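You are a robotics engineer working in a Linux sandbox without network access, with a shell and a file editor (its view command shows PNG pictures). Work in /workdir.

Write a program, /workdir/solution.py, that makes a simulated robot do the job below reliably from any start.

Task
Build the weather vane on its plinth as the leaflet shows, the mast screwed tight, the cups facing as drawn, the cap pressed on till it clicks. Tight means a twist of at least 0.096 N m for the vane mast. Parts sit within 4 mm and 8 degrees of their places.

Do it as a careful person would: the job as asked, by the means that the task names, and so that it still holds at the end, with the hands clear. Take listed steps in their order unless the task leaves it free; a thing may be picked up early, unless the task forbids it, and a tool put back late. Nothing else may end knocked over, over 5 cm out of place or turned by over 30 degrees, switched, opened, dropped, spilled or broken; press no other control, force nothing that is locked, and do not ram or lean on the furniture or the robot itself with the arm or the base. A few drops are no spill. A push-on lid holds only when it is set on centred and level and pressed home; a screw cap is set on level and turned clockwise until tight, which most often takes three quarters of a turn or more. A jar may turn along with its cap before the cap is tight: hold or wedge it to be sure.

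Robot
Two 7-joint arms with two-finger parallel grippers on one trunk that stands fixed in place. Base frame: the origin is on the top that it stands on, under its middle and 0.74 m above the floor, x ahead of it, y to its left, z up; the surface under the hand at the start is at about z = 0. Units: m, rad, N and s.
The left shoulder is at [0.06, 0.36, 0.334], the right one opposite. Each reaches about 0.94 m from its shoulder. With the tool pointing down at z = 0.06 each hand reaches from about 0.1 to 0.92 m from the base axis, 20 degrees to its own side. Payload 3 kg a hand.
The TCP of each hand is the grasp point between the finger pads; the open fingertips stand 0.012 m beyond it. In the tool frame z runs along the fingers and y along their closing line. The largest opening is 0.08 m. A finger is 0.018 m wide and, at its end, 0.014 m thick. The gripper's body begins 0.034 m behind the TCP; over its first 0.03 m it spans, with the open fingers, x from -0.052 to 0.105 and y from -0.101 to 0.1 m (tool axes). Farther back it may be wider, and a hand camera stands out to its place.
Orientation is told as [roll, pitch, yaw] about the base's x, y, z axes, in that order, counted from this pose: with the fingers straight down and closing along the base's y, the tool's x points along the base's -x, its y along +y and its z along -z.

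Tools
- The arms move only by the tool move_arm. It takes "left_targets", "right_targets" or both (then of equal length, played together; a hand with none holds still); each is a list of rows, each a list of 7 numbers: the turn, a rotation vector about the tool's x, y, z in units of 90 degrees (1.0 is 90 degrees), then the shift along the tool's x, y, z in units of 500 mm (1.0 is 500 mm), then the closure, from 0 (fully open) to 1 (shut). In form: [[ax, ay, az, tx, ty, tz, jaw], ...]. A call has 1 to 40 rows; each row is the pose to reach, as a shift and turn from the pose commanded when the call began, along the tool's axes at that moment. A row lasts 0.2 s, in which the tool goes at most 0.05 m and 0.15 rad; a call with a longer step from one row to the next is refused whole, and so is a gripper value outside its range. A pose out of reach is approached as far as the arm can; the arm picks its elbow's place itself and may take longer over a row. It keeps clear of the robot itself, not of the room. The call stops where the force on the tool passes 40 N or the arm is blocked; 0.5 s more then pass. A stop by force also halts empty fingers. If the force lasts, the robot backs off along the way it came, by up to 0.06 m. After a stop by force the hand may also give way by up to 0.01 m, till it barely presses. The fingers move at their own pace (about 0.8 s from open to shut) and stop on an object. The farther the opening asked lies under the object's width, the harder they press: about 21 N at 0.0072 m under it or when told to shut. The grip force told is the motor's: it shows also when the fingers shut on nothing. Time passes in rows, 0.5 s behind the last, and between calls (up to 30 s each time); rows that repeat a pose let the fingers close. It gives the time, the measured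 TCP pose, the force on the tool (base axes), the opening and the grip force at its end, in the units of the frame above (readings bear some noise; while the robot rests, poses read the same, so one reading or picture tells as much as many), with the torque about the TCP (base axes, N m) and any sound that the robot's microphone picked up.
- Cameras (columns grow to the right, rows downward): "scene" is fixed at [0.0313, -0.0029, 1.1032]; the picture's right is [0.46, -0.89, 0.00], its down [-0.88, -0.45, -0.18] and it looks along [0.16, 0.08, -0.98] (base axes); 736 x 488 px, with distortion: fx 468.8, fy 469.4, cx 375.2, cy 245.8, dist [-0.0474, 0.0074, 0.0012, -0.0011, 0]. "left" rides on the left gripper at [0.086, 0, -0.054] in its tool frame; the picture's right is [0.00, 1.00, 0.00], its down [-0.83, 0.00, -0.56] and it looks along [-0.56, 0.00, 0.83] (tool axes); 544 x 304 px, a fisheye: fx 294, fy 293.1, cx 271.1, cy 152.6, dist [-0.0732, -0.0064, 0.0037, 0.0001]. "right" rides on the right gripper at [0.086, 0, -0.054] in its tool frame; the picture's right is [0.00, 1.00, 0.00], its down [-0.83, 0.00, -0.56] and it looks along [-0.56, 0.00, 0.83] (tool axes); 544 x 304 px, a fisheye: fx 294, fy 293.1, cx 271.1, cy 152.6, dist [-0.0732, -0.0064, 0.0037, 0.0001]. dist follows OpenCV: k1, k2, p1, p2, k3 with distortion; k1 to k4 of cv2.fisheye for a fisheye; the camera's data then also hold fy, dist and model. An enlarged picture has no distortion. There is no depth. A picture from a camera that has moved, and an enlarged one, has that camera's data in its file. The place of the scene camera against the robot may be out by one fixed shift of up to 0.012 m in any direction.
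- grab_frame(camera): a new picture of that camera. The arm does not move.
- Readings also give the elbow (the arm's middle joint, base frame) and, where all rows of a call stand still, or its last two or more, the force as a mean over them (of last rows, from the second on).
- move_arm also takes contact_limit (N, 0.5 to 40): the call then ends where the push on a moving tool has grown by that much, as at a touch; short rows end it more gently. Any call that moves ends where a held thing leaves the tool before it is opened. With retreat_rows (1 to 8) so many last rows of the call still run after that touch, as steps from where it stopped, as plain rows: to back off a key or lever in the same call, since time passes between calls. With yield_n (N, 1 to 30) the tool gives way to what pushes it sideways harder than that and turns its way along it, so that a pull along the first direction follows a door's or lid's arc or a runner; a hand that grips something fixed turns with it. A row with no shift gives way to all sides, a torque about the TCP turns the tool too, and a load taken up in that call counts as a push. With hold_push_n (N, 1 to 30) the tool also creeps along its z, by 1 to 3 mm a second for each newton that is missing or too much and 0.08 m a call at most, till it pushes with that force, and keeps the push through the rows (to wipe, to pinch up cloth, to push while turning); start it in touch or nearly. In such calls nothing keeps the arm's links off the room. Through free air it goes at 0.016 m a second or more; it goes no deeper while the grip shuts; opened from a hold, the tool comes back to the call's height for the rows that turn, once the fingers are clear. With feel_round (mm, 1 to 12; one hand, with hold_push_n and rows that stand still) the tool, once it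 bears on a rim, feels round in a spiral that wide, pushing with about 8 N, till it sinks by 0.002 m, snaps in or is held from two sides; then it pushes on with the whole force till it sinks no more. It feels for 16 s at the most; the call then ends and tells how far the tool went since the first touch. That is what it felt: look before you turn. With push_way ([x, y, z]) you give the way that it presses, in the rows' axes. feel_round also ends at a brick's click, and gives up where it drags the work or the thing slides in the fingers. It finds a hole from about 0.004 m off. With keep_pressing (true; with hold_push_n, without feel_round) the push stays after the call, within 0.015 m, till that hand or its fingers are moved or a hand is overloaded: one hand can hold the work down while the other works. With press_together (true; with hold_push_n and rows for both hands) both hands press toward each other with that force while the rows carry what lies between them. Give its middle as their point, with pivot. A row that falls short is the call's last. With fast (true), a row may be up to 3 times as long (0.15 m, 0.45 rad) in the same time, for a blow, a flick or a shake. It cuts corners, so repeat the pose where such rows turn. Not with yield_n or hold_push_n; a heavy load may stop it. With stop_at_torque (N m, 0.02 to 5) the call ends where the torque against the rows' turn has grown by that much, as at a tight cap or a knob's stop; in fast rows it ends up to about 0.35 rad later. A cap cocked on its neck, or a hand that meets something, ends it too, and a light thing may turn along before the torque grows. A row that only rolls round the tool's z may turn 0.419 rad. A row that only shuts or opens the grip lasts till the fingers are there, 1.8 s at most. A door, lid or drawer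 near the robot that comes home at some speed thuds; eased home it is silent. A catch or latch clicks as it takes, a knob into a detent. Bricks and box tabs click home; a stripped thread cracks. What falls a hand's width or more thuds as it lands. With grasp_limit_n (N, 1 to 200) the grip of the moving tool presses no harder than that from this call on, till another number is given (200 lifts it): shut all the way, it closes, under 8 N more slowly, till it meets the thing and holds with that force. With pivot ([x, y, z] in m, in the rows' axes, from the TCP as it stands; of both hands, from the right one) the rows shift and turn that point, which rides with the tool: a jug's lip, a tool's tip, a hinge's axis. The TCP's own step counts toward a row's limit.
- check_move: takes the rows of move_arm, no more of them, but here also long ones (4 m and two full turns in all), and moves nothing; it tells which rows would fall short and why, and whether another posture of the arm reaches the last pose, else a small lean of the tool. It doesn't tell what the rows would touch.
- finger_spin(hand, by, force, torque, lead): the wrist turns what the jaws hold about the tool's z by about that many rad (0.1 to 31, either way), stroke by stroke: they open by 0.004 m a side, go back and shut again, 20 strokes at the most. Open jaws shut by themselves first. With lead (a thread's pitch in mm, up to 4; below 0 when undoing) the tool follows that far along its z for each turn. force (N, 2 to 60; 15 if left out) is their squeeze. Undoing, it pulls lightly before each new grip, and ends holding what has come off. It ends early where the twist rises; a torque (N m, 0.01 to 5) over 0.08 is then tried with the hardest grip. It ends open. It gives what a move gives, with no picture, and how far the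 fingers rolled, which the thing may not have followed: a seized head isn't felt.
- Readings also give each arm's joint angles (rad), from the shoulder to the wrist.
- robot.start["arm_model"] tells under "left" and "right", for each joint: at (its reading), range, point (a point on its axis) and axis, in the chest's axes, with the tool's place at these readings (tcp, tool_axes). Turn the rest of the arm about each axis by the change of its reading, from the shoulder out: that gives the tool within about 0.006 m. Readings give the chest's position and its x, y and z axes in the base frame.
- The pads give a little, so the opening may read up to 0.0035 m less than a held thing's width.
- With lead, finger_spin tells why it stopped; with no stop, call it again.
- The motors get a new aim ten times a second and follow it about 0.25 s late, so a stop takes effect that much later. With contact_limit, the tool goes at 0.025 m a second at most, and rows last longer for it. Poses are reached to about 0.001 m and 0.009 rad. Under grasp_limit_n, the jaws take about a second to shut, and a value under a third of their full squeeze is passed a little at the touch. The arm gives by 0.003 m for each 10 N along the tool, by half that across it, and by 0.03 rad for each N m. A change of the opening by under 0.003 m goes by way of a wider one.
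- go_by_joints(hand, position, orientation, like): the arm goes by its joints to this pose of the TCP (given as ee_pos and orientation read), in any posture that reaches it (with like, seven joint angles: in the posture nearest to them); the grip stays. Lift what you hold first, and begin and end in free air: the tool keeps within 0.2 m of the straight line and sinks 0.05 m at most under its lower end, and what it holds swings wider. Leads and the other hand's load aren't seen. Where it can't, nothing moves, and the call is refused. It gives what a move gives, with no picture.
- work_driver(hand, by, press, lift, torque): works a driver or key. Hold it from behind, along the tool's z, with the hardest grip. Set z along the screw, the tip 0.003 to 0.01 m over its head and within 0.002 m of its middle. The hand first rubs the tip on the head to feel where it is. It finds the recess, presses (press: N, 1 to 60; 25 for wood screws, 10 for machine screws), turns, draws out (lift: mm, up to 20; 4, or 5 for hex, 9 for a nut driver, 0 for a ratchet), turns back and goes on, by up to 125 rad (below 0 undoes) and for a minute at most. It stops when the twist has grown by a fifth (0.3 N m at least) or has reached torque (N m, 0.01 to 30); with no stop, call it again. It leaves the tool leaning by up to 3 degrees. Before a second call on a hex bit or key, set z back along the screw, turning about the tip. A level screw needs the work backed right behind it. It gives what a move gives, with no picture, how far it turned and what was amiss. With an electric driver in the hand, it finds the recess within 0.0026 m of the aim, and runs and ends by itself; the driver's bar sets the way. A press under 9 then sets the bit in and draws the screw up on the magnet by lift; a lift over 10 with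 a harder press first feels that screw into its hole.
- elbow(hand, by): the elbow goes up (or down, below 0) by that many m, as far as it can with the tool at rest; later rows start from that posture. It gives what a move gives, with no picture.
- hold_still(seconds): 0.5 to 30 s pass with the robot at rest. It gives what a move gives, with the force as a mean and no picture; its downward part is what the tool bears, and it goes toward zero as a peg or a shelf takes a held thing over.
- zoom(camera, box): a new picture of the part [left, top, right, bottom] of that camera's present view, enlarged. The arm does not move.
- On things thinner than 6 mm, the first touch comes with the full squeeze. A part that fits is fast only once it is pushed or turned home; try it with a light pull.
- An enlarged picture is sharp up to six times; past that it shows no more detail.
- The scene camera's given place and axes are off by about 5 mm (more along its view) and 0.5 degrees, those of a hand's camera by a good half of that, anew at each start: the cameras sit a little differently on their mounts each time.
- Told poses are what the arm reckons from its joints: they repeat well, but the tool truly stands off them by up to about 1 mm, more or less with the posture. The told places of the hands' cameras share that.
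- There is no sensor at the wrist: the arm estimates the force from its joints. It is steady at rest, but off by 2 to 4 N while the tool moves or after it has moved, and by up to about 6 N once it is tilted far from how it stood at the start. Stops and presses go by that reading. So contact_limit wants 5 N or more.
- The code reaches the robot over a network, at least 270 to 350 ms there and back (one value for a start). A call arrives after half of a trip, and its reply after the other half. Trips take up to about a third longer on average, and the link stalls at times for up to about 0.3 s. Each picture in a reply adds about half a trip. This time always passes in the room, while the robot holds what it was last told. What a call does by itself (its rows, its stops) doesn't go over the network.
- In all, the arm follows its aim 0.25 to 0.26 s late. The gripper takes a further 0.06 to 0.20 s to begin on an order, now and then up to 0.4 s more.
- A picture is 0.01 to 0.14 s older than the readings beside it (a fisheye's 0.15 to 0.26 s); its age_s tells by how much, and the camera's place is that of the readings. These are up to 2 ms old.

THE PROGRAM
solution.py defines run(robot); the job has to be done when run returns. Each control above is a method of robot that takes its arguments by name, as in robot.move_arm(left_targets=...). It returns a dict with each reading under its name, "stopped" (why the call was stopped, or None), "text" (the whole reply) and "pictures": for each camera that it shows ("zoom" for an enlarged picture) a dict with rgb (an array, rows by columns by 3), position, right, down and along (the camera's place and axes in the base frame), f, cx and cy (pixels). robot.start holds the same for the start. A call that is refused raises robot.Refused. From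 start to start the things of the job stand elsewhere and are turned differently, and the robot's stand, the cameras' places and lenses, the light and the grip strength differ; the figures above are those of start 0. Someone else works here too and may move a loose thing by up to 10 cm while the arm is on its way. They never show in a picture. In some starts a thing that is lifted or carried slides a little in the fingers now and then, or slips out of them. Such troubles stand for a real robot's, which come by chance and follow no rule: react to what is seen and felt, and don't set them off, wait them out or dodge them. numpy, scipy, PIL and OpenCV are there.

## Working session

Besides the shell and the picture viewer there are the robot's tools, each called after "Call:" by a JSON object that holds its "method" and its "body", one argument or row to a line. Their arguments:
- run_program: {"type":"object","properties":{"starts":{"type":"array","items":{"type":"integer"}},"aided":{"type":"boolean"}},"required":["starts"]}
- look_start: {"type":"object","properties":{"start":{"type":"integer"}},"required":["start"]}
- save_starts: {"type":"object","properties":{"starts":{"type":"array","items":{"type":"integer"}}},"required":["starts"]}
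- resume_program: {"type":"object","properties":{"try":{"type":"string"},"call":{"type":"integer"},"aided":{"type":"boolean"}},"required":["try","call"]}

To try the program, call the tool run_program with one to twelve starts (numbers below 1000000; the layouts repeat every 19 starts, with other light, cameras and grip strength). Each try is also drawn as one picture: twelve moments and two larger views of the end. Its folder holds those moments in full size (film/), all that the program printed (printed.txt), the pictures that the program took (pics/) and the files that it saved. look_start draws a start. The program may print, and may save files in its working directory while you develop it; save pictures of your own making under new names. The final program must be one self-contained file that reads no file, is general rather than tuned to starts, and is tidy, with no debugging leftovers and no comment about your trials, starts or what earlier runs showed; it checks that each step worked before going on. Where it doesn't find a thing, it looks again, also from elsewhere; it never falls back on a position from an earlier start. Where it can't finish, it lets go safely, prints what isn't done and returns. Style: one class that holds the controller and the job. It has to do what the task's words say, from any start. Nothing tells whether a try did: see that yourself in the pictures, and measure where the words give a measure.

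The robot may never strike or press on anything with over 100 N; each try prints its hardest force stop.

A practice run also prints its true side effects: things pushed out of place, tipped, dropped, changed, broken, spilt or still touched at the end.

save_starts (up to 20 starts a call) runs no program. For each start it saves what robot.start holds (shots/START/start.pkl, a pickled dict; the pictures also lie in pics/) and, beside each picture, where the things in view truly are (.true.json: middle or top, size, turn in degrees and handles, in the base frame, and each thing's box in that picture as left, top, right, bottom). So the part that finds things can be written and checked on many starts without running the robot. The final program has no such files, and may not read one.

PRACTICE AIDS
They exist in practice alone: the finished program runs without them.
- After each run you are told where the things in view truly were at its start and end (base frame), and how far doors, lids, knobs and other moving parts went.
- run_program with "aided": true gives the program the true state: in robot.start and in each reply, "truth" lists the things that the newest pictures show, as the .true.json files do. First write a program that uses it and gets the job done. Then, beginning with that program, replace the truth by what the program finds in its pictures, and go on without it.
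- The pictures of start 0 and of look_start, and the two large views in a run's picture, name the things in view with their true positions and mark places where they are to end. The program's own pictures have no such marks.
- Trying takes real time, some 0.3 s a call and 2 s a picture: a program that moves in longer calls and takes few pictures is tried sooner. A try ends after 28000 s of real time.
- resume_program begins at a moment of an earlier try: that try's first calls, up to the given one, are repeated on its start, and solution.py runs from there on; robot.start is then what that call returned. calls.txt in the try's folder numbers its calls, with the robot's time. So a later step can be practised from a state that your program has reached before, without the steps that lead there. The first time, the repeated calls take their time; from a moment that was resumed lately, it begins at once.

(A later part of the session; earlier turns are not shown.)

```bash
cd /workdir; ls dev dev/tmp; wc -l dev/*.py; cat dev/mk.sh; cat dev/p1_geom.py
```

```text
dev:
aided.py
dims.py
e1.py
e2.py
e3.py
e4.py
e5.py
e6.py
fake.py
harness.py
kin.py
lg.py
mk.sh
model.py
mont.py
p1_geom.py
p2_kit.py
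p3_fit.py
p4_arm.py
p5_find.py
p6_job.py
tmp
xlib.py

dev/tmp:
cap.py
cls.py
col.pkl
col.py
cups.py
cups2.py
d1.py
d2.py
d3.py
d4.py
det.py
fg.py
fg2.py
fpar.pkl
he.pkl
he.py
he2.pkl
he2.py
ovdata.py
p6_old.py
prof.py
r1.py
t.py
w1.py
    16 dev/aided.py
    69 dev/dims.py
    52 dev/e1.py
    30 dev/e2.py
    21 dev/e3.py
    18 dev/e4.py
    25 dev/e5.py
    28 dev/e6.py
    33 dev/fake.py
    54 dev/harness.py
    74 dev/kin.py
     9 dev/lg.py
     1 dev/model.py
    11 dev/mont.py
   172 dev/p1_geom.py
   130 dev/p2_kit.py
   157 dev/p3_fit.py
    81 dev/p4_arm.py
   130 dev/p5_find.py
   862 dev/p6_job.py
    62 dev/xlib.py
  2035 total
#!/bin/sh
# usage: mk.sh [extra fragments appended to class Dev]
cd /workdir; cat dev/p1_geom.py dev/p2_kit.py dev/p3_fit.py dev/p4_arm.py $(ls dev/p5_*.py 2>/dev/null) dev/p6_job.py dev/harness.py "$@" > solution.py
printf '\n\ndef run(robot):\n    Dev(robot).build()\n' >> solution.py; python3 -c "import ast;ast.parse(open('/workdir/solution.py').read())"
"""Builds the weather vane kit on its plinth with two arms.

Every part has a small solid model.  Parts are found by colour and outline, and their poses are refined by laying
the model's edges on enlarged pictures of the hand cameras.  One hand carries a part while the other one watches
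it from the side until it is over its seat.  Lengths are metres, except in the models, which are in millimetres.
"""
import bisect
import functools
import heapq
import itertools
from types import SimpleNamespace as Record

import cv2
import numpy as np
from scipy.sparse.csgraph import dijkstra
from scipy.spatial import ConvexHull
from scipy.spatial.distance import cdist
from scipy.spatial.transform import Rotation

MM = 0.001
PI = np.pi
X, Y, Z = np.eye(3)


# ---------------------------------------------------------------------------------------------------- geometry

def rot(vector):
    return Rotation.from_rotvec(np.array(vector, float)).as_matrix()


def rotvec(matrix):
    return Rotation.from_matrix(matrix).as_rotvec()


def pose(position=(0, 0, 0), turn=np.eye(3)):
    T = np.eye(4)
    T[:3, :3], T[:3, 3] = turn, position
    return T


def inv(T):
    return pose(-T[:3, :3].T @ T[:3, 3], T[:3, :3].T)


def apply(T, points):
    return np.asarray(points) @ T[:3, :3].T + T[:3, 3]


def shifted(T, shift):
    return pose(T[:3, 3] + shift, T[:3, :3])


def twisted(T, twist, about):
    """T shifted by twist[:3] and turned by twist[3:] about a point, all in the base frame."""
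    turn = rot(twist[3:])
    return pose(about + twist[:3] + turn @ (T[:3, 3] - about), turn @ T[:3, :3])


def norm(vectors):
    return np.linalg.norm(vectors, axis=-1)


def unit(vectors):
    return vectors / (norm(vectors)[..., None] + 1e-12)


def angle(a, b):
    return np.arccos(np.clip(unit(a) @ unit(b), -1, 1))


def heading(vector):
    return np.arctan2(vector[1], vector[0])


def yawed(turn, position=(0, 0, 0)):
    return pose(position, rot(Z * turn))


def wrap(value, period=2 * PI):
    return (value + period / 2) % period - period / 2


def aligning(a, b):
    """The least rotation that takes the direction a to b."""
    axis = np.cross(a, b)
    return rot(unit(axis if norm(axis) > 1e-9 else np.cross(a, [0.6, 0.8, 0.0])) * angle(a, b))


def slack(shift, tilt, yaw, rise=None):
    """How far a thing may be off, in millimetres and degrees."""
    return np.concatenate([np.array([shift, shift, shift if rise is None else rise]) * MM,
                           np.radians([tilt, tilt, yaw])])


# ------------------------------------------------------------------------------------------------ solid models

def box(x, y, z, bevel=0.0):
    """Corners of a box; each argument is a range or a width about zero."""
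    spans = [s if np.ndim(s) else (-s / 2, s / 2) for s in (x, y, z)]
    corners = np.array(list(itertools.product(*[(a + bevel, b - bevel) for a, b in spans])))
    if not bevel:
        return corners
    ball = unit(np.array([v for v in itertools.product((-1, -0.42, 0, 0.42, 1), repeat=3) if np.abs(v).max() == 1]))
    return (corners[:, None] + bevel * ball).reshape(-1, 3)


def ring(radius, z, n=48):
    a = np.arange(n) * 2 * PI / n
    return np.stack([radius * np.cos(a), radius * np.sin(a), np.full(n, z)], 1)


def lathe(*profile):
    return np.concatenate([ring(radius, z) for radius, z in profile])


def drum(radius, low, high, bevel):
    return lathe((radius - bevel, low), (radius, low + bevel), (radius, high - bevel), (radius - bevel, high))


def plate(outline, thickness):
    return np.array([(x, y, z) for x, z in outline for y in (-thickness / 2, thickness / 2)])


def hole(x, length, width, z):
    """The rim of a rectangular hole in a face that looks up."""
    return np.array([(x + a * length / 2, b * width / 2, z) for a, b in ((-1, -1), (1, -1), (1, 1), (-1, 1))]), Z


def around(items, count):
    """Copies of point sets or marks, turned evenly about z."""
    turns = [rot(Z * k * 2 * PI / count).T for k in range(count)]
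    return [(item[0] @ R, item[1] @ R) if isinstance(item, tuple) else item @ R for R in turns for item in items]


def surface(hull, spacing):
    """Points spread over a convex hull, its corners first."""
    random = np.random.default_rng(0)
    faces = hull.points[hull.simplices]
    areas = norm(np.cross(faces[:, 1] - faces[:, 0], faces[:, 2] - faces[:, 0]))
    chosen = random.choice(len(faces), int(4 * areas.sum() / spacing ** 2), p=areas / areas.sum())
    inner = np.einsum('nk,nkj->nj', random.dirichlet((0.5, 0.5, 0.5), len(chosen)), faces[chosen])
    points = np.concatenate([hull.points[hull.vertices], inner])
    return points[np.unique((points / spacing).round(), axis=0, return_index=True)[1]]


def model(solids, marks=(), spacing=5, **facts):
    """A union of convex solids with lines drawn on it, as planes, edges and points on its surface."""
    m = Record(solids=[], planes=[], ends=[], normals=[], sharp=[], points=np.zeros((0, 3)), **facts)
    for points in solids:
        hull = ConvexHull(points * MM)
        m.solids.append(hull.points[hull.vertices])
        m.planes.append(np.unique(hull.equations.round(7), axis=0))
        m.points = np.concatenate([m.points, surface(hull, spacing * MM)])
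        faces = hull.equations[:, :3]
        for i, k in itertools.product(range(len(faces)), range(3)):
            j = hull.neighbors[i, k]
            bend = faces[i] @ faces[j]
            if i < j and bend < 0.99999:
                m.ends.append(hull.points[np.delete(hull.simplices[i], k)])
                m.normals.append((faces[i], faces[j]))
                m.sharp.append(bend < 0.85)
    for loop, normal in marks:
        for a, b in zip(loop, np.roll(loop, -1, 0)) if len(loop) > 2 else [loop]:
            m.ends.append(np.array([a, b]) * MM)
            m.normals.append((normal, normal))
            m.sharp.append(True)
    m.ends, m.normals, m.sharp = np.array(m.ends), np.array(m.normals), np.array(m.sharp)
    m.corners = np.concatenate(m.solids) if solids else m.ends.reshape(-1, 3)
    m.middle = (m.corners.min(0) + m.corners.max(0)) / 2
    m.radius = norm(m.corners - m.middle).max()
    return m
```

```bash
cd /workdir; cat dev/p2_kit.py
```

```text
# ----------------------------------------------------------------------------------------------------- the kit

HALF = range(0, 91, 10)


def grips(points, closing, width, cost=0.0, leans=range(-90, 91, 10), back=0):
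    """Tool poses that put the middle of the pads on the points, leaning about the closing line by so many degrees."""
    down = X if closing is Z else unit(closing * closing[2] - Z)
    result = []
    for point, lean, side in itertools.product(points, leans, (1, -1)):
        along = rot(closing * np.radians(lean)) @ down
        turn = np.stack([np.cross(side * closing, along), side * closing, along], 1)
        result.append(Record(T=pose((point - (3 + back) * along) * MM, turn), width=width * MM, cost=cost))
    return result


def turns(count, flips=False):
    """The poses in which a part looks the same; one that flips turns over about the height given."""
    result = [yawed(k * 2 * PI / count) for k in range(count)]
    return result + [pose(Z * 2 * flips * MM, rot(X * PI)) @ T for T in result] if flips else result


def part_model(solids, marks=(), same=(np.eye(4),), rests=(-Z,), peg=0, grips=(), spacing=5, dyed=None):
    """A part's model.  Its stances are, for each way to rest, the turns about the upright that look unlike."""
    m = model(solids, marks, spacing, same=same, rests=unit(np.array(rests)), peg=peg * MM, grips=grips, stances=[])
    m.dyed, m.body = m.solids[:dyed], part_model(solids[:-1]) if peg else m
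    for rest in m.rests:
        alike = sum(rest @ T[:3, :3] @ rest > 0.99 for T in same)
        yaws = np.radians(np.arange(0, 360 / alike, 5 if m.radius > 0.06 else 15)) if alike < 12 else [0]
        m.stances.append([rot(Z * yaw) @ aligning(rest, -Z) for yaw in yaws])
    return m


def bores(height):
    return [(ring(4.2, height + 0.01), Z), (ring(4.2, -0.01), -Z)]


def tab(length, width, depth):
    return np.concatenate([box(length, width, (1.1 - depth, 0.2)), box(length - 1.6, width - 1.6, (-depth, 0))])


def cone_of_cup(*profile):
    return lathe(*profile) @ rot(Y * PI / 2).T + 25 * Z


def build_kit():
    """The parts.  Each has its origin where it rests on its seat, and z up as built.

    `peg` is how far it reaches into its seat, and `rests` are its own directions that can point down on a table.
    """
    rose = [(np.array([a + (0.4,), b + (0.4,)]), Z) for a, b in
            (((0, 0), (17.2, 17.2)), ((17.2, 17.2), (45, 0)), ((17.2, -17.2), (45, 0)))]
    flat, aside = [-Z, Y, -Y], np.array([-0.21, 0.91, -0.36])
    return {
        'plinth': part_model([box(130, 130, (-24.5, 0)), lathe((3, 0), (3, 10.3), (2.1, 11.2))],
                        [(ring(45.2, 0.4, 96), Z)] + around(rose + [hole(53, 6.4, 26.4, 0)], 4),
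                       same=turns(4), spacing=7),
        'mast': part_model([drum(10, 0, 84.5, 0.8), lathe((3, 84.5), (3, 190.5), (2, 192))],
                      same=turns(12), rests=[-Z, X], spacing=4, dyed=1,
                      grips=grips([(0, 0, 173)], Y, 6, leans=[0]) + grips([(0, 0, 72)], Y, 20, 1.5)),
        'tile': part_model([box(40, 6, (0, 36), 1.1), tab(26, 6, 11)], same=turns(2), rests=flat, peg=11,
                      grips=grips([(0, 0, 25)], X, 40, 0.3) + grips([(0, 0, 9)], X, 40, 3)
                      + grips([(x, 0, 26) for x in (-9, 9)], Y, 6)),
        'bead': part_model([drum(9, 0, 14, 1.5)], bores(14), same=turns(12, 7), rests=[-Z, X], peg=0,
                      grips=grips([(0, 0, 11)], Y, 18, 0, HALF) + grips([(0, 0, 7)], Y, 18, 0.5, HALF, 2)),
        'shaft': part_model([box(200, 12, (5, 16)), drum(12, 0, 20, 1)],
                       [hole(80, 20.5, 4.5, 16), hole(-80, 20.5, 4.5, 16)] + bores(20), same=turns(2),
                       rests=[-Z, Y], peg=0,
                       grips=grips([(0, 0, 12)], Y, 24) + grips([(x, 0, 12) for x in (-45, 45)], Y, 12, 3)
                       + grips([(0, 0, 10)], Z, 20, 3, range(0, 360, 10))),
        'fin': part_model([plate([(-30, 0), (26, 0), (4, 38), (-45, 38)], 4), tab(20, 4, 10)], same=turns(1),
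                     rests=flat, peg=10, grips=grips([(-3, 0, 23)], Y, 4) + grips([(-25, 0, 29)], Y, 4, 2)
                     + grips([(-20, 0, 19.5)], Z, 39, 3, range(0, 360, 10))
                     + grips([(0, 0, -10)], X, 20, 4, range(0, 360, 10))),
        'head': part_model([plate([(-18, 0), (42, 0), (42, 1.7), (-18, 32)], 4), tab(20, 4, 10)], same=turns(1),
                      rests=flat, peg=10, grips=grips([(-3, 0, 15)], Y, 4) + grips([(-10, 0, 21)], Y, 4, 1)
                      + grips([(0, 0, -10)], X, 20, 4, range(0, 360, 10))),
        'spacer': part_model([drum(7, 0, 42, 0.5)], bores(42), same=turns(12, 21), rests=[-Z, X], peg=0,
                        grips=grips([(0, 0, 37)], Y, 14, 0, HALF) + grips([(0, 0, 28)], Y, 14, 0.5, HALF, 3)),
        'cross': part_model([box(152, 16, (0, 10)), box(16, 152, (0, 10)), drum(12, 0, 22, 1)],
                       around([hole(66, 8.4, 8.4, 10)], 4) + bores(22), same=turns(4), rests=[-Z, Z], peg=0,
                       grips=grips([(0, 0, 21)], unit(X + Y), 24) + grips([(0, 0, 21)], Y, 24)
                       + grips([(42, 0, 7)], Y, 16, 3, range(0, 360, 10))),
        'cup': part_model([cone_of_cup((14, -16), (21, 16), (20.1, 16.6)), box(14, 14, (0, 10)), tab(8, 8, 9)],
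                     same=turns(1), rests=[-Z, X, -X, aside, aside * (1, -1, 1)], peg=9,
                     grips=grips([(0, 0, 25)], X, 33, 0.7, range(-130, 131, 10), back=14)
                     + [grip for roll in (0, -0.35, 0.35, -0.7, 0.7)
                        for grip in grips([(-6, 0, 25)], rot(X * roll) @ Y, 36, abs(roll), range(-135, 136, 15))]),
        'cap': part_model([lathe((9, 0), (9, 14.5), (7.5, 16.2), (5, 17.4), (1, 18))], same=turns(12), rests=[-Z, X, Z],
                     peg=0, grips=grips([(0, 0, 13)], Y, 18, 0, HALF) + grips([(0, 0, 10)], Y, 18, 0.5, HALF, 2)),
    }


KIT = build_kit()

# What stands round the plinth, counted from the board's top under its middle: the board with its label, points on the
# leaflet that leans behind it, and how much room the arms have ahead and to the left.
BOARD = model([box((-132, 210), (-418, 418), (-19, 0))], spacing=50)
LABEL = model([box((-126, -104), 112, (0, 0.5))], spacing=50)
LEAFLET = np.array([(0.235 + 0.25 * z, y, z) for z in np.arange(-0.01, 0.26, 0.015) for y in np.linspace(-0.22, 0.22, 31)])
ROOM = np.array([0.415, 0.635])

# The edges of a fully open finger that its own hand's camera sees, in the tool's frame.
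FINGER_EDGES = np.array([[(9, 43, -6.2), (9, 48, -6.2)], [(-9, 41.5, -5.95), (-9, 47.5, -5.95)],
                         [(-8, 48.56, -6), (8, 48.56, -6)], [(9, 49.4, -5), (9, 49.36, 6)],
                         [(9, 54.35, -5), (9, 54.24, 6)], [(9, 42, 8.9), (9, 52, 8.9)],
                         [(-9, 48.28, -7), (-9, 53.44, -17)], [(9, 56.02, -7), (9, 64.79, -20)],
                         [(9, 48.28, -7), (9, 56.92, -20)]])
OPEN_FINGERS = model([], [(edge * (1, side, 1), unit(X - Z)) for edge in FINGER_EDGES for side in (1, -1)])


@functools.lru_cache(maxsize=None)
def hand_model(opening):
    """The hand as boxes in the tool's frame, for an opening in whole millimetres."""
    half = opening / 2
    fingers = [box(18, (half, half + 14.5), (-6, 12)), box(20, (half + 8, half + 22), (-20, -6)),
               box(22, (half + 6, half + 27), (-34, -20))]
    body = [box(40, 202, (-50, -34)), box(52, 206, (-100, -50)), box(44, 206, (-150, -100)), box(88, 88, (-160, -108)),
            box((-53, -26), 34, (-80, -42)), box((72, 92), 32, (-60, -41)), box((68, 108), 32, (-82, -50)),
            box((25, 70), 16, (-104, -63))]
    m = model(fingers + [finger * (1, -1, 1) for finger in fingers] + body, spacing=8)
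    m.boxes = np.array([bounds(solid) for solid in m.solids])
    return m


def bounds(points):
    """The middle and the half sizes of the box round the points."""
    return (points.min(0) + points.max(0)) / 2, (points.max(0) - points.min(0)) / 2
```

```bash
cd /workdir; cat dev/p3_fit.py
```

```text
# ----------------------------------------------------------------------------------- laying models on pictures

def make_view(rgb, T, f, cx, cy):
    """A picture without distortion; T is the camera's pose (x to the right, y down, z along the view)."""
    return Record(rgb=rgb, smooth=cv2.GaussianBlur(rgb.astype(np.float32), (0, 0), 0.9), T=T, f=f,
                  centre=np.array([cx, cy]), size=np.array(rgb.shape[1::-1]), slack=None)


def project(view, points):
    local = apply(inv(view.T), points)
    return view.f * local[..., :2] / np.maximum(local[..., 2:], 1e-3) + view.centre


def back_project(view, pixels, height):
    rays = np.insert((np.asarray(pixels, float) - view.centre) / view.f, 2, 1, axis=-1) @ view.T[:3, :3].T
    return view.T[:3, 3] + rays * (height - view.T[2, 3]) / rays[..., 2:]


def hidden(eye, points, things, grow=-0.15 * MM):
    """Which of the points the things hide from the eye."""
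    result = np.zeros(len(points), bool)
    for thing in things:
        back = inv(thing.T)
        start, local = apply(back, eye), apply(back, points)
        rays = unit(local - start)
        near = np.flatnonzero(norm(np.cross(thing.model.middle - start, rays)) < thing.model.radius + grow)
        for planes in thing.model.planes if len(near) else ():
            height = planes[:, :3] @ start + planes[:, 3] - grow
            if height.max() < 0.02:  # the camera's own housing
                continue
            rate = (local[near] - start) @ planes[:, :3].T
            cut = -height / np.where(np.abs(rate) < 1e-12, 1e-12, rate)
            enter = np.where(rate < 0, cut, 0).max(1)
            result[near] |= enter < np.where(rate >= 0, cut, 1).min(1).clip(max=1)
    return result


def edge_points(view, thing, others=(), count=350):
    """Points on the visible edges of a thing: their places, pixels, and the edges' normals in the picture."""
    m, eye = thing.model, view.T[:3, 3]
    facing = np.einsum('ek,ejk->ej', unit(apply(inv(thing.T), eye) - m.ends.mean(1)), m.normals)
    outline = (facing[:, 0] > 0) != (facing[:, 1] > 0)
    chosen = outline | (m.sharp & (facing.min(1) > 0.08))
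    ends = apply(thing.T, m.ends[chosen])
    pixels = project(view, ends)
    lengths = norm(pixels[:, 1] - pixels[:, 0]).clip(1e-6, 3000)
    total = np.cumsum(lengths)
    stations = np.arange(1.0, total[-1], max(2.0, total[-1] / (3 * count))) if len(total) else np.zeros(0)
    index = np.searchsorted(total, stations)
    share = ((total[index] - stations) / lengths[index])[:, None]
    points = ends[index, 0] * share + ends[index, 1] * (1 - share)
    normals = unit(pixels[index, 1] - pixels[index, 0])[:, ::-1] * (1, -1)
    at = project(view, points)
    keep = np.flatnonzero((at > 4).all(1) & (at < view.size - 5).all(1) & ((points - eye) @ view.T[:3, 2] > 0.02))
    keep = keep[~hidden(eye, points[keep], [thing]) & ~hidden(eye, points[keep], others, 0.2 * MM)]
    keep = keep[np.linspace(0, len(keep) - 1, min(count, len(keep))).astype(int)]
    return points[keep], at[keep], normals[keep]


def edge_strength(view, pixels, normals, reach):
    """How marked an edge is (0 to 1) at each whole-pixel step along the normals."""
    steps = np.arange(-reach - 1, reach + 2)[None, :, None]
    profile = 0
    for side in (-1.5, 0, 1.5):
        grid = (pixels + side * normals[:, ::-1] * (1, -1))[:, None] + steps * normals[:, None]
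        profile = profile + cv2.remap(view.smooth, grid.astype(np.float32), None, cv2.INTER_LINEAR,
                                      borderMode=cv2.BORDER_REPLICATE) / 3
    slope = norm(profile[:, 2:] - profile[:, :-2]) / (profile[:, 1:-1].mean(2) + 40)
    return slope / (slope + 0.08)


def nearest_edge(strength, expected, spread):
    """The offset and strength of the edge that best suits the expected offset, for each point."""
    reach = strength.shape[1] // 2
    left, middle, right = strength[:, :-2], strength[:, 1:-1], strength[:, 2:]
    slopes = [s / (1 - s) for s in (left, middle, right)]
    offsets = np.arange(1 - reach, reach) + np.clip(
        0.5 * (slopes[0] - slopes[2]) / (slopes[0] - 2 * slopes[1] + slopes[2] - 1e-9), -0.5, 0.5)
    peaks = np.where((middle >= left) & (middle > right) & (middle > 0.2), middle, 0)
    best = (peaks ** 2 * np.exp(-0.5 * ((offsets - expected[:, None]) / spread) ** 2)).argmax(1)
    rows = np.arange(len(best))
    return offsets[rows, best], peaks[rows, best]


def fit(views, things, others=(), search=True):
    """Moves the things so that their edges lie on those in the views.

    thing.slack and view.slack (None for a fixed camera) tell how far each may be off, as a shift and a turn along
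    the base axes.  Each thing gets its new pose T, its `match` (the share of its edges that were found) and `seen`.
    """
    movers = list(things) + [view for view in views if view.slack is not None]
    slack = np.concatenate([mover.slack for mover in movers]) + 1e-7
    first = [mover.T for mover in movers]
    pivots = [apply(thing.T, getattr(thing, 'pivot', thing.model.middle)) for thing in things]
    pivots += [pivots[0]] * (len(movers) - len(things))
    state = np.zeros(len(slack))
    for stage in range(0 if search else 1, 4):
        rows, samples, owners = [], [], []
        for view, (k, thing) in itertools.product(views, enumerate(things)):
            points, pixels, normals = edge_points(view, thing, [t for t in (*things, *others) if t is not thing])
            if not len(points):
                continue
            depth = (points - view.T[:3, 3]) @ view.T[:3, 2]
            lean = -((pixels - view.centre) * normals).sum(1, keepdims=True) / view.f
            gain = np.hstack([normals, lean]) @ view.T[:3, :3].T * (view.f / depth)[:, None]
            row = np.zeros((len(points), len(slack)))
            for j, mover in enumerate(movers):
                if mover is thing or mover is view:
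                    lever = points - pivots[j] - state[6 * j:6 * j + 3] * slack[6 * j:6 * j + 3]
                    row[:, 6 * j:6 * j + 6] = np.hstack([gain, np.cross(lever, gain)]) * (1 if j == k else -1)
            rows.append(row * slack)
            samples.append((view, pixels, normals, np.maximum(0.6, 0.08 * MM * view.f / depth)))
            owners.append(np.full(len(points), k))
        if not rows:
            for thing in things:
                thing.match, thing.seen = 0.0, 0
            return
        J, owners, noise = np.concatenate(rows), np.concatenate(owners), np.concatenate([s[3] for s in samples])
        reach = int(np.clip(2.5 * np.percentile(norm(J), 90), 8, 110)) if stage == 0 else 10
        strength = np.concatenate([edge_strength(*sample[:3], reach) for sample in samples])
        step = sample_step(J, strength) if stage == 0 else np.zeros(len(slack))
        for spread in (3.5, 2.5, 2.0, 1.5) if stage < 2 else (2.0, 1.5):
            offsets, peaks = nearest_edge(strength, J @ step, spread * noise[:, None] / 0.6)
            weights = peaks ** 2 / (1 + ((offsets - J @ step) / (spread * noise)) ** 2) ** 2 / (8 * noise ** 2)
            step = np.linalg.solve(J.T * weights @ J + np.eye(len(slack)), J.T @ (weights * offsets) - state)
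        state += step
        for j, mover in enumerate(movers):
            mover.T = twisted(first[j], (state * slack)[6 * j:6 * j + 6], pivots[j])
    found = (np.abs(offsets - J @ step) < 2.5 * noise) * np.clip((peaks - 0.15) / 0.2, 0, 1)
    for k, thing in enumerate(things):
        thing.seen = int((owners == k).sum())
        thing.match = float(found[owners == k].mean()) if thing.seen else 0.0


def sample_step(J, strength):
    """The step (in units of the slack) that puts the most points on edges, by sampling from coarse to fine."""
    random = np.random.default_rng(0)
    every = max(1, len(J) // 350)
    J, strength = J[::every].astype(np.float32), strength[::every].astype(np.float32)
    reach = strength.shape[1] // 2
    base = np.arange(len(J))[:, None] * strength.shape[1] + reach
    best, width = np.zeros((1, J.shape[1])), 1.0
    scale = np.median(norm(J))
    while True:
        blur = max(1.0, 0.3 * width * scale)
        span = 2 * int(blur / 2) + 1
        wide = cv2.GaussianBlur(cv2.dilate(strength, np.ones((1, span))), (0, 0), blur, sigmaY=0.01).ravel()
        trials = np.concatenate([best, best[random.integers(len(best), size=1500)]
                                 + width * random.standard_normal((1500, J.shape[1]))])
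        offsets = np.rint(J @ trials.T.astype(np.float32)).astype(int).clip(-reach, reach)
        scores = wide[base + offsets].mean(0) - 0.002 * (trials ** 2).sum(1)
        best = trials[np.argsort(-scores)[:40]]
        if width * scale < 2:
            return best[0]
        width *= 0.55
```

```bash
cd /workdir; cat dev/p4_arm.py
```

```text
# ------------------------------------------------------------------------------------------------------ an arm

def make_arm(told, chest):
    axes = unit(np.array(told['axis']))
    return Record(at=np.array(told['at']), low=np.array(told['range'])[:, 0], high=np.array(told['range'])[:, 1],
                  points=np.array(told['point']) + chest, axes=axes, spins=np.cross(np.eye(3), axes[:, None]),
                  tool=pose(told['tcp'] + chest, rot(rotvec(np.array(told['tool_axes']).T))))


def forward(arm, q):
    """For rows of joint angles: the tool's poses, and a point on each joint's axis and its direction."""
    turn, shift = np.tile(np.eye(3), (len(q), 1, 1)), np.zeros((len(q), 3))
    points, axes = np.zeros((2, len(q), 7, 3))
    for i, spin in enumerate(arm.spins):
        points[:, i], axes[:, i] = turn @ arm.points[i] + shift, turn @ arm.axes[i]
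        by = (q[:, i] - arm.at[i])[:, None, None]
        turn = turn @ (np.eye(3) + np.sin(by) * spin + (1 - np.cos(by)) * (spin @ spin))
        shift = points[:, i] - turn @ arm.points[i]
    T = np.tile(np.eye(4), (len(q), 1, 1))
    T[:, :3, :3], T[:, :3, 3] = turn, shift
    return T @ arm.tool, points, axes


def inverse(arm, goals, seeds=None):
    """Postures with the elbow up for the tool's poses, and how awkward each is (infinite if out of reach)."""
    goals = np.array(goals).reshape(-1, 4, 4)
    if seeds is None:
        way = heading((goals[:, :3, 3] - 0.1 * goals[:, :3, 2] - arm.points[0]).T)
        yaw = np.arctan2(-goals[:, 1, 0] - goals[:, 0, 1], goals[:, 1, 1] - goals[:, 0, 0])
        middle = (arm.low[6] + arm.high[6]) / 2
        seeds = np.tile([0, 0, 0, 2.3, 0, 0.9, 0], (len(goals), 1))
        seeds[:, 0], seeds[:, 6] = arm.axes[0, 2] * way, wrap(arm.axes[0, 2] * (way - yaw) - middle) + middle
    q = np.array(np.broadcast_to(seeds, (len(goals), 7)))
    for step in range(30):
        T, points, axes = forward(arm, q)
        error = np.hstack([goals[:, :3, 3] - T[:, :3, 3],
                           0.3 * rotvec(goals[:, :3, :3] @ T[:, :3, :3].transpose(0, 2, 1))])
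        J = np.concatenate([np.cross(axes, T[:, None, :3, 3] - points), 0.3 * axes], 2)
        square = J.transpose(0, 2, 1) @ J
        drift = -q * (0, 0, 0.4, 0, 0.1, 0, 0) + np.maximum(0, arm.low + 0.3 - q) - np.maximum(0, q - arm.high + 0.3)
        drift *= step < 24
        rest = error[..., None] - J.transpose(0, 2, 1) @ drift[..., None]
        change = drift + (J @ np.linalg.solve(square + 1e-4 * np.eye(6), rest))[..., 0]
        q = np.clip(q + change / np.maximum(1, np.abs(change).max(1, keepdims=True) / 0.35), arm.low, arm.high)
    room = np.minimum(q - arm.low, arm.high - q) - (0.2, 0.2, 0.2, 0.07, 0.2, 0.15, 0.4)
    agility = np.sqrt(np.linalg.eigvalsh(square)[:, 0].clip(0))
    cost = (np.maximum(0, 1 - room / 0.2) ** 2).sum(1) + q ** 2 @ (0, 0, 1, 0, 0.15, 0, 0)
    cost += 0.0015 / (agility + 1e-3) ** 2
    good = (norm(error) < 5e-4) & (room.min(1) > 0) & (np.abs(q[:, 2]) < 0.7) & (agility > 0.03)
    return q, np.where(good, cost, np.inf)


def links(arm, q):
    """For rows of joint angles: the tool's poses, and balls (x, y, z, radius) round the links from the foot up."""
    T, points, axes = forward(arm, q)
    shoulder, upper, elbow, wrist = points[:, 1], points[:, 2], points[:, 3], points[:, 5]
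    fore = axes[:, 4] * np.sign(((wrist - elbow) * axes[:, 4]).sum(1, keepdims=True))
    balls = [(shoulder - Z * drop, radius) for drop, radius in ((0.3, 0.085), (0.22, 0.072), (0.15, 0.068), (0.08, 0.07))]
    balls += [(shoulder + (upper - shoulder) * share, 0.068) for share in (0.25, 0.5, 0.75)]
    for side in (1, -1):
        balls += [(shoulder + side * 0.068 * axes[:, 1], 0.066), (elbow + side * 0.05 * axes[:, 3], 0.066)]
    balls += [(wrist - back * fore, 0.062) for back in (0.34, 0.27, 0.2)]
    balls += [(wrist - back * fore + arm.axes[0, 2] * out * axes[:, 5], radius)
              for back, out, radius in ((0.15, 0.05, 0.045), (0.08, 0.075, 0.04), (0, 0.075, 0.055))]
    balls += [(wrist, 0.058)] + [(T[:, :3, 3] - back * T[:, :3, 2], 0.05) for back in (0.18, 0.25)]
    return T, np.stack([np.insert(centre, 3, radius, axis=1) for centre, radius in balls], 1)


def box_gap(T, boxes, balls):
    """The least distance between boxes that ride with the tool and some balls."""
    local = (balls[:, :3] - T[:3, 3]) @ T[:3, :3]
    middle, half = bounds(np.concatenate([boxes[:, 0] - boxes[:, 1], boxes[:, 0] + boxes[:, 1]]))
    near = (np.abs(local - middle) - half).max(1) < balls[:, 3] + 0.03
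    gaps = norm(np.maximum(np.abs(local[near, None] - boxes[:, 0]) - boxes[:, 1], 0)) - balls[near, 3:]
    return gaps.min(initial=0.03)


def as_balls(points, radius=0.0):
    return np.insert(np.asarray(points, float).reshape(-1, 3), 3, radius, axis=1)
```

```bash
cd /workdir; cat dev/p5_find.py
```

```text
# ---------------------------------------------------------------------------------------------- finding things

# Lightness, red less green and green less blue, as logarithms counted from the board's colour; then their spreads.
COLOURS = {'board': ((-0.06, -0.01, -0.01), (0.15, 0.035, 0.035)), 'black': ((-0.8, 0.02, 0.0), (0.3, 0.04, 0.04)),
           'white': ((0.5, 0.06, 0.05), (0.3, 0.045, 0.055)), 'wood': ((0.15, 0.16, 0.28), (0.4, 0.06, 0.08)),
           'brown': ((-0.12, 0.34, 0.25), (0.25, 0.05, 0.06)), 'red': ((-0.25, 0.85, 0.08), (0.5, 0.25, 0.08)),
           'yellow': ((-0.2, 0.22, 0.95), (0.6, 0.07, 0.22)), 'blue': ((-0.3, -0.24, -0.42), (0.4, 0.08, 0.13)),
           'green': ((-0.25, -0.42, 0.38), (0.5, 0.13, 0.13))}
RIM = np.ones((9, 9), np.uint8)


def lies_over(thing, points):
    """Which of the points are straight over the thing's bounding box."""
    middle, half = bounds(thing.model.corners)
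    return (np.abs(apply(inv(thing.T), points) - middle) < half)[..., :2].all(-1)


def classify(view, board):
    """Gives the view `open`, the pixels that show the board or what is on it, and a map for each colour."""
    pixels = np.stack(np.meshgrid(*map(np.arange, view.size)), 2)
    view.open = lies_over(board, back_project(view, pixels, board.T[2, 3])).astype(np.uint8)
    logs = np.log(view.smooth + 10)
    logs -= np.median(logs[view.open > 0], 0) if view.open.any() else 0
    shade = logs @ np.float32([[1 / 3, 1, 0], [1 / 3, -1, 1], [1 / 3, 0, -1]])
    light = cv2.medianBlur(np.uint8(128 + 100 * (shade[..., 0] * view.open).clip(-1, 1)), 121)
    shade[..., 0] -= ((light - 128.0) / 100).clip(-0.4, 0.2)
    odds = np.array([(1 + (((shade - mean) / spread) ** 2).sum(2) / 10) ** -7 / spread.prod()
                     for mean, spread in np.float32(list(COLOURS.values()))])
    view.maps = dict(zip(COLOURS, odds / odds.sum(0)))
    glare, pale = view.smooth[..., :2].min(2) > 235, view.smooth[..., 2] > 222
    view.maps['white'][glare], view.maps['wood'][glare] = pale[glare], ~pale[glare]


def cover(view, T, solids):
    """The silhouette of some solids with a margin, and the pixel at its top left."""
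    outlines = [project(view, apply(T, solid)).clip(-300, 850) for solid in solids
                if apply(inv(view.T) @ T, solid)[:, 2].min() > 0.03]
    corners = np.concatenate(outlines or [[(0, 0)]]).astype(int)
    low, high = corners.min(0) - 6, corners.max(0) + 7
    mask = np.zeros((high - low)[::-1], np.uint8)
    for outline in outlines:
        cv2.fillConvexPoly(mask, cv2.convexHull(np.int32((outline - low) * 8)), 1, shift=3)
    return mask, low


def window(image, corner, size):
    """A part of an image, with zeros beyond its border."""
    return cv2.warpAffine(image, np.float32([[1, 0, -corner[0]], [0, 1, -corner[1]]]), tuple(map(int, size)))


def blot(view, thing):
    """Marks the pixels of a known thing as telling nothing about any other."""
    mask, corner = cover(view, thing.T, thing.model.solids)
    view.open &= 1 - window(cv2.dilate(mask, RIM[:4, :4]), -corner, view.size)


def overlap(view, colour, mask, corner, reach=(0, 0)):
    """For shifts of a silhouette: the area in it that has the colour, and the area that tells for or against it."""
    frame = corner - reach, np.add(mask.shape[::-1], np.multiply(reach, 2))
    shown = np.float32(window(view.open, *frame))
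    tint = window(view.maps[colour], *frame) * shown
    inside, visible, beside = [cv2.matchTemplate(image, np.float32(template), cv2.TM_CCORR) / (mask.sum() + 1) for
                               image, template in ((tint, mask), (shown, mask), (tint, cv2.dilate(mask, RIM) - mask))]
    return inside, visible + 0.8 * beside


def agreement(views, thing):
    """How well the colours in the views bear out a thing's pose (0 to 1), and in how many views' worth it shows."""
    inside, shown = np.sum([overlap(view, thing.colour, *cover(view, thing.T, thing.model.dyed)) for view in views], 0)
    return inside.item() / (shown.item() + 0.1), shown.item()


def showing(m, turn):
    """The model of what shows of a resting part: if it stands, its peg may be in a holder."""
    return m.body if turn[2, 2] > 0.9 else m


def guesses(view, thing, ground_at):
    """For each patch of the thing's colour and each way to rest, the poses that explain the patch best."""
    m = thing.model
    middle, half = bounds(np.concatenate(m.dyed))
    patches = cv2.morphologyEx(np.uint8(view.maps[thing.colour] > 0.5) & view.open, cv2.MORPH_CLOSE, RIM[:5, :5])
    for left, top, width, height, area in cv2.connectedComponentsWithStats(patches)[2][1:]:
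        centre = np.array([left + width / 2, top + height / 2])
        ground = ground_at(view, centre)
        span = 2 * norm(half) * view.f / norm(back_project(view, centre, ground) - view.T[:3, 3])
        for stances in m.stances if np.hypot(width, height) > 0.3 * span else ():
            level, scored = ground + ((middle - m.corners) @ stances[0][2]).max(), []
            solids = showing(m, stances[0]).dyed
            for stance in stances:
                mask, corner = cover(view, pose(back_project(view, centre, level) - stance @ middle, stance), solids)
                if area > 0.25 * mask.sum():
                    reach = np.abs(np.subtract(mask.shape[::-1], (width + 12, height + 12))) // 2 + 4
                    inside, shown = overlap(view, thing.colour, mask, corner, reach)
                    _, score, _, at = cv2.minMaxLoc(inside / np.maximum(shown, 0.7))
                    scored.append((score, pose(back_project(view, centre + at - reach, level) - stance @ middle, stance)))
            yield from (T for score, T in heapq.nlargest(3, scored, key=lambda item: item[0]) if score > 0.3)


def gap_between(m, first, second):
    """How far two poses of a model differ: the least shift of a corner that takes one to the other."""
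    return min(norm(apply(first @ same, m.corners[::7]) - apply(second, m.corners[::7])).max() for same in m.same)


def find(views, thing, others, ground_at, likely=()):
    """The best pose of a thing in the views by colours and edges, as a record with a score."""
    def candidate(T, leeway=None):
        return Record(model=showing(thing.model, T), colour=thing.colour, T=T, slack=leeway)

    def belief(T):
        return agreement(views, candidate(T))[0] * (1 if T[2, 2] > 0.9 else 0.9)

    best, tried = Record(score=0), []
    for T in sorted(itertools.chain(likely, *(guesses(view, thing, ground_at) for view in views)), key=belief)[::-1]:
        if len(tried) > 7 or belief(T) < 0.8 * best.score:
            break
        if all(gap_between(thing.model, T, other) > 2 * MM + 0.1 * thing.model.radius for other in tried):
            tried.append(T)
            for leeway, trust in (slack(2.5, 0.4, 6, 1), 1), (slack(3, 5, 6, 3), 0.8):
                trial = candidate(T, leeway)
                fit([view for view in views if agreement([view], trial)[1] > 0.2], [trial], others)
                trial.score = trust * trial.match * belief(trial.T); TRIED.append(trial)
                best = max(best, trial, key=lambda trial: trial.score)
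                if best.score > 0.6:
                    break
    best.model = thing.model
    return best
TRIED=[]
```

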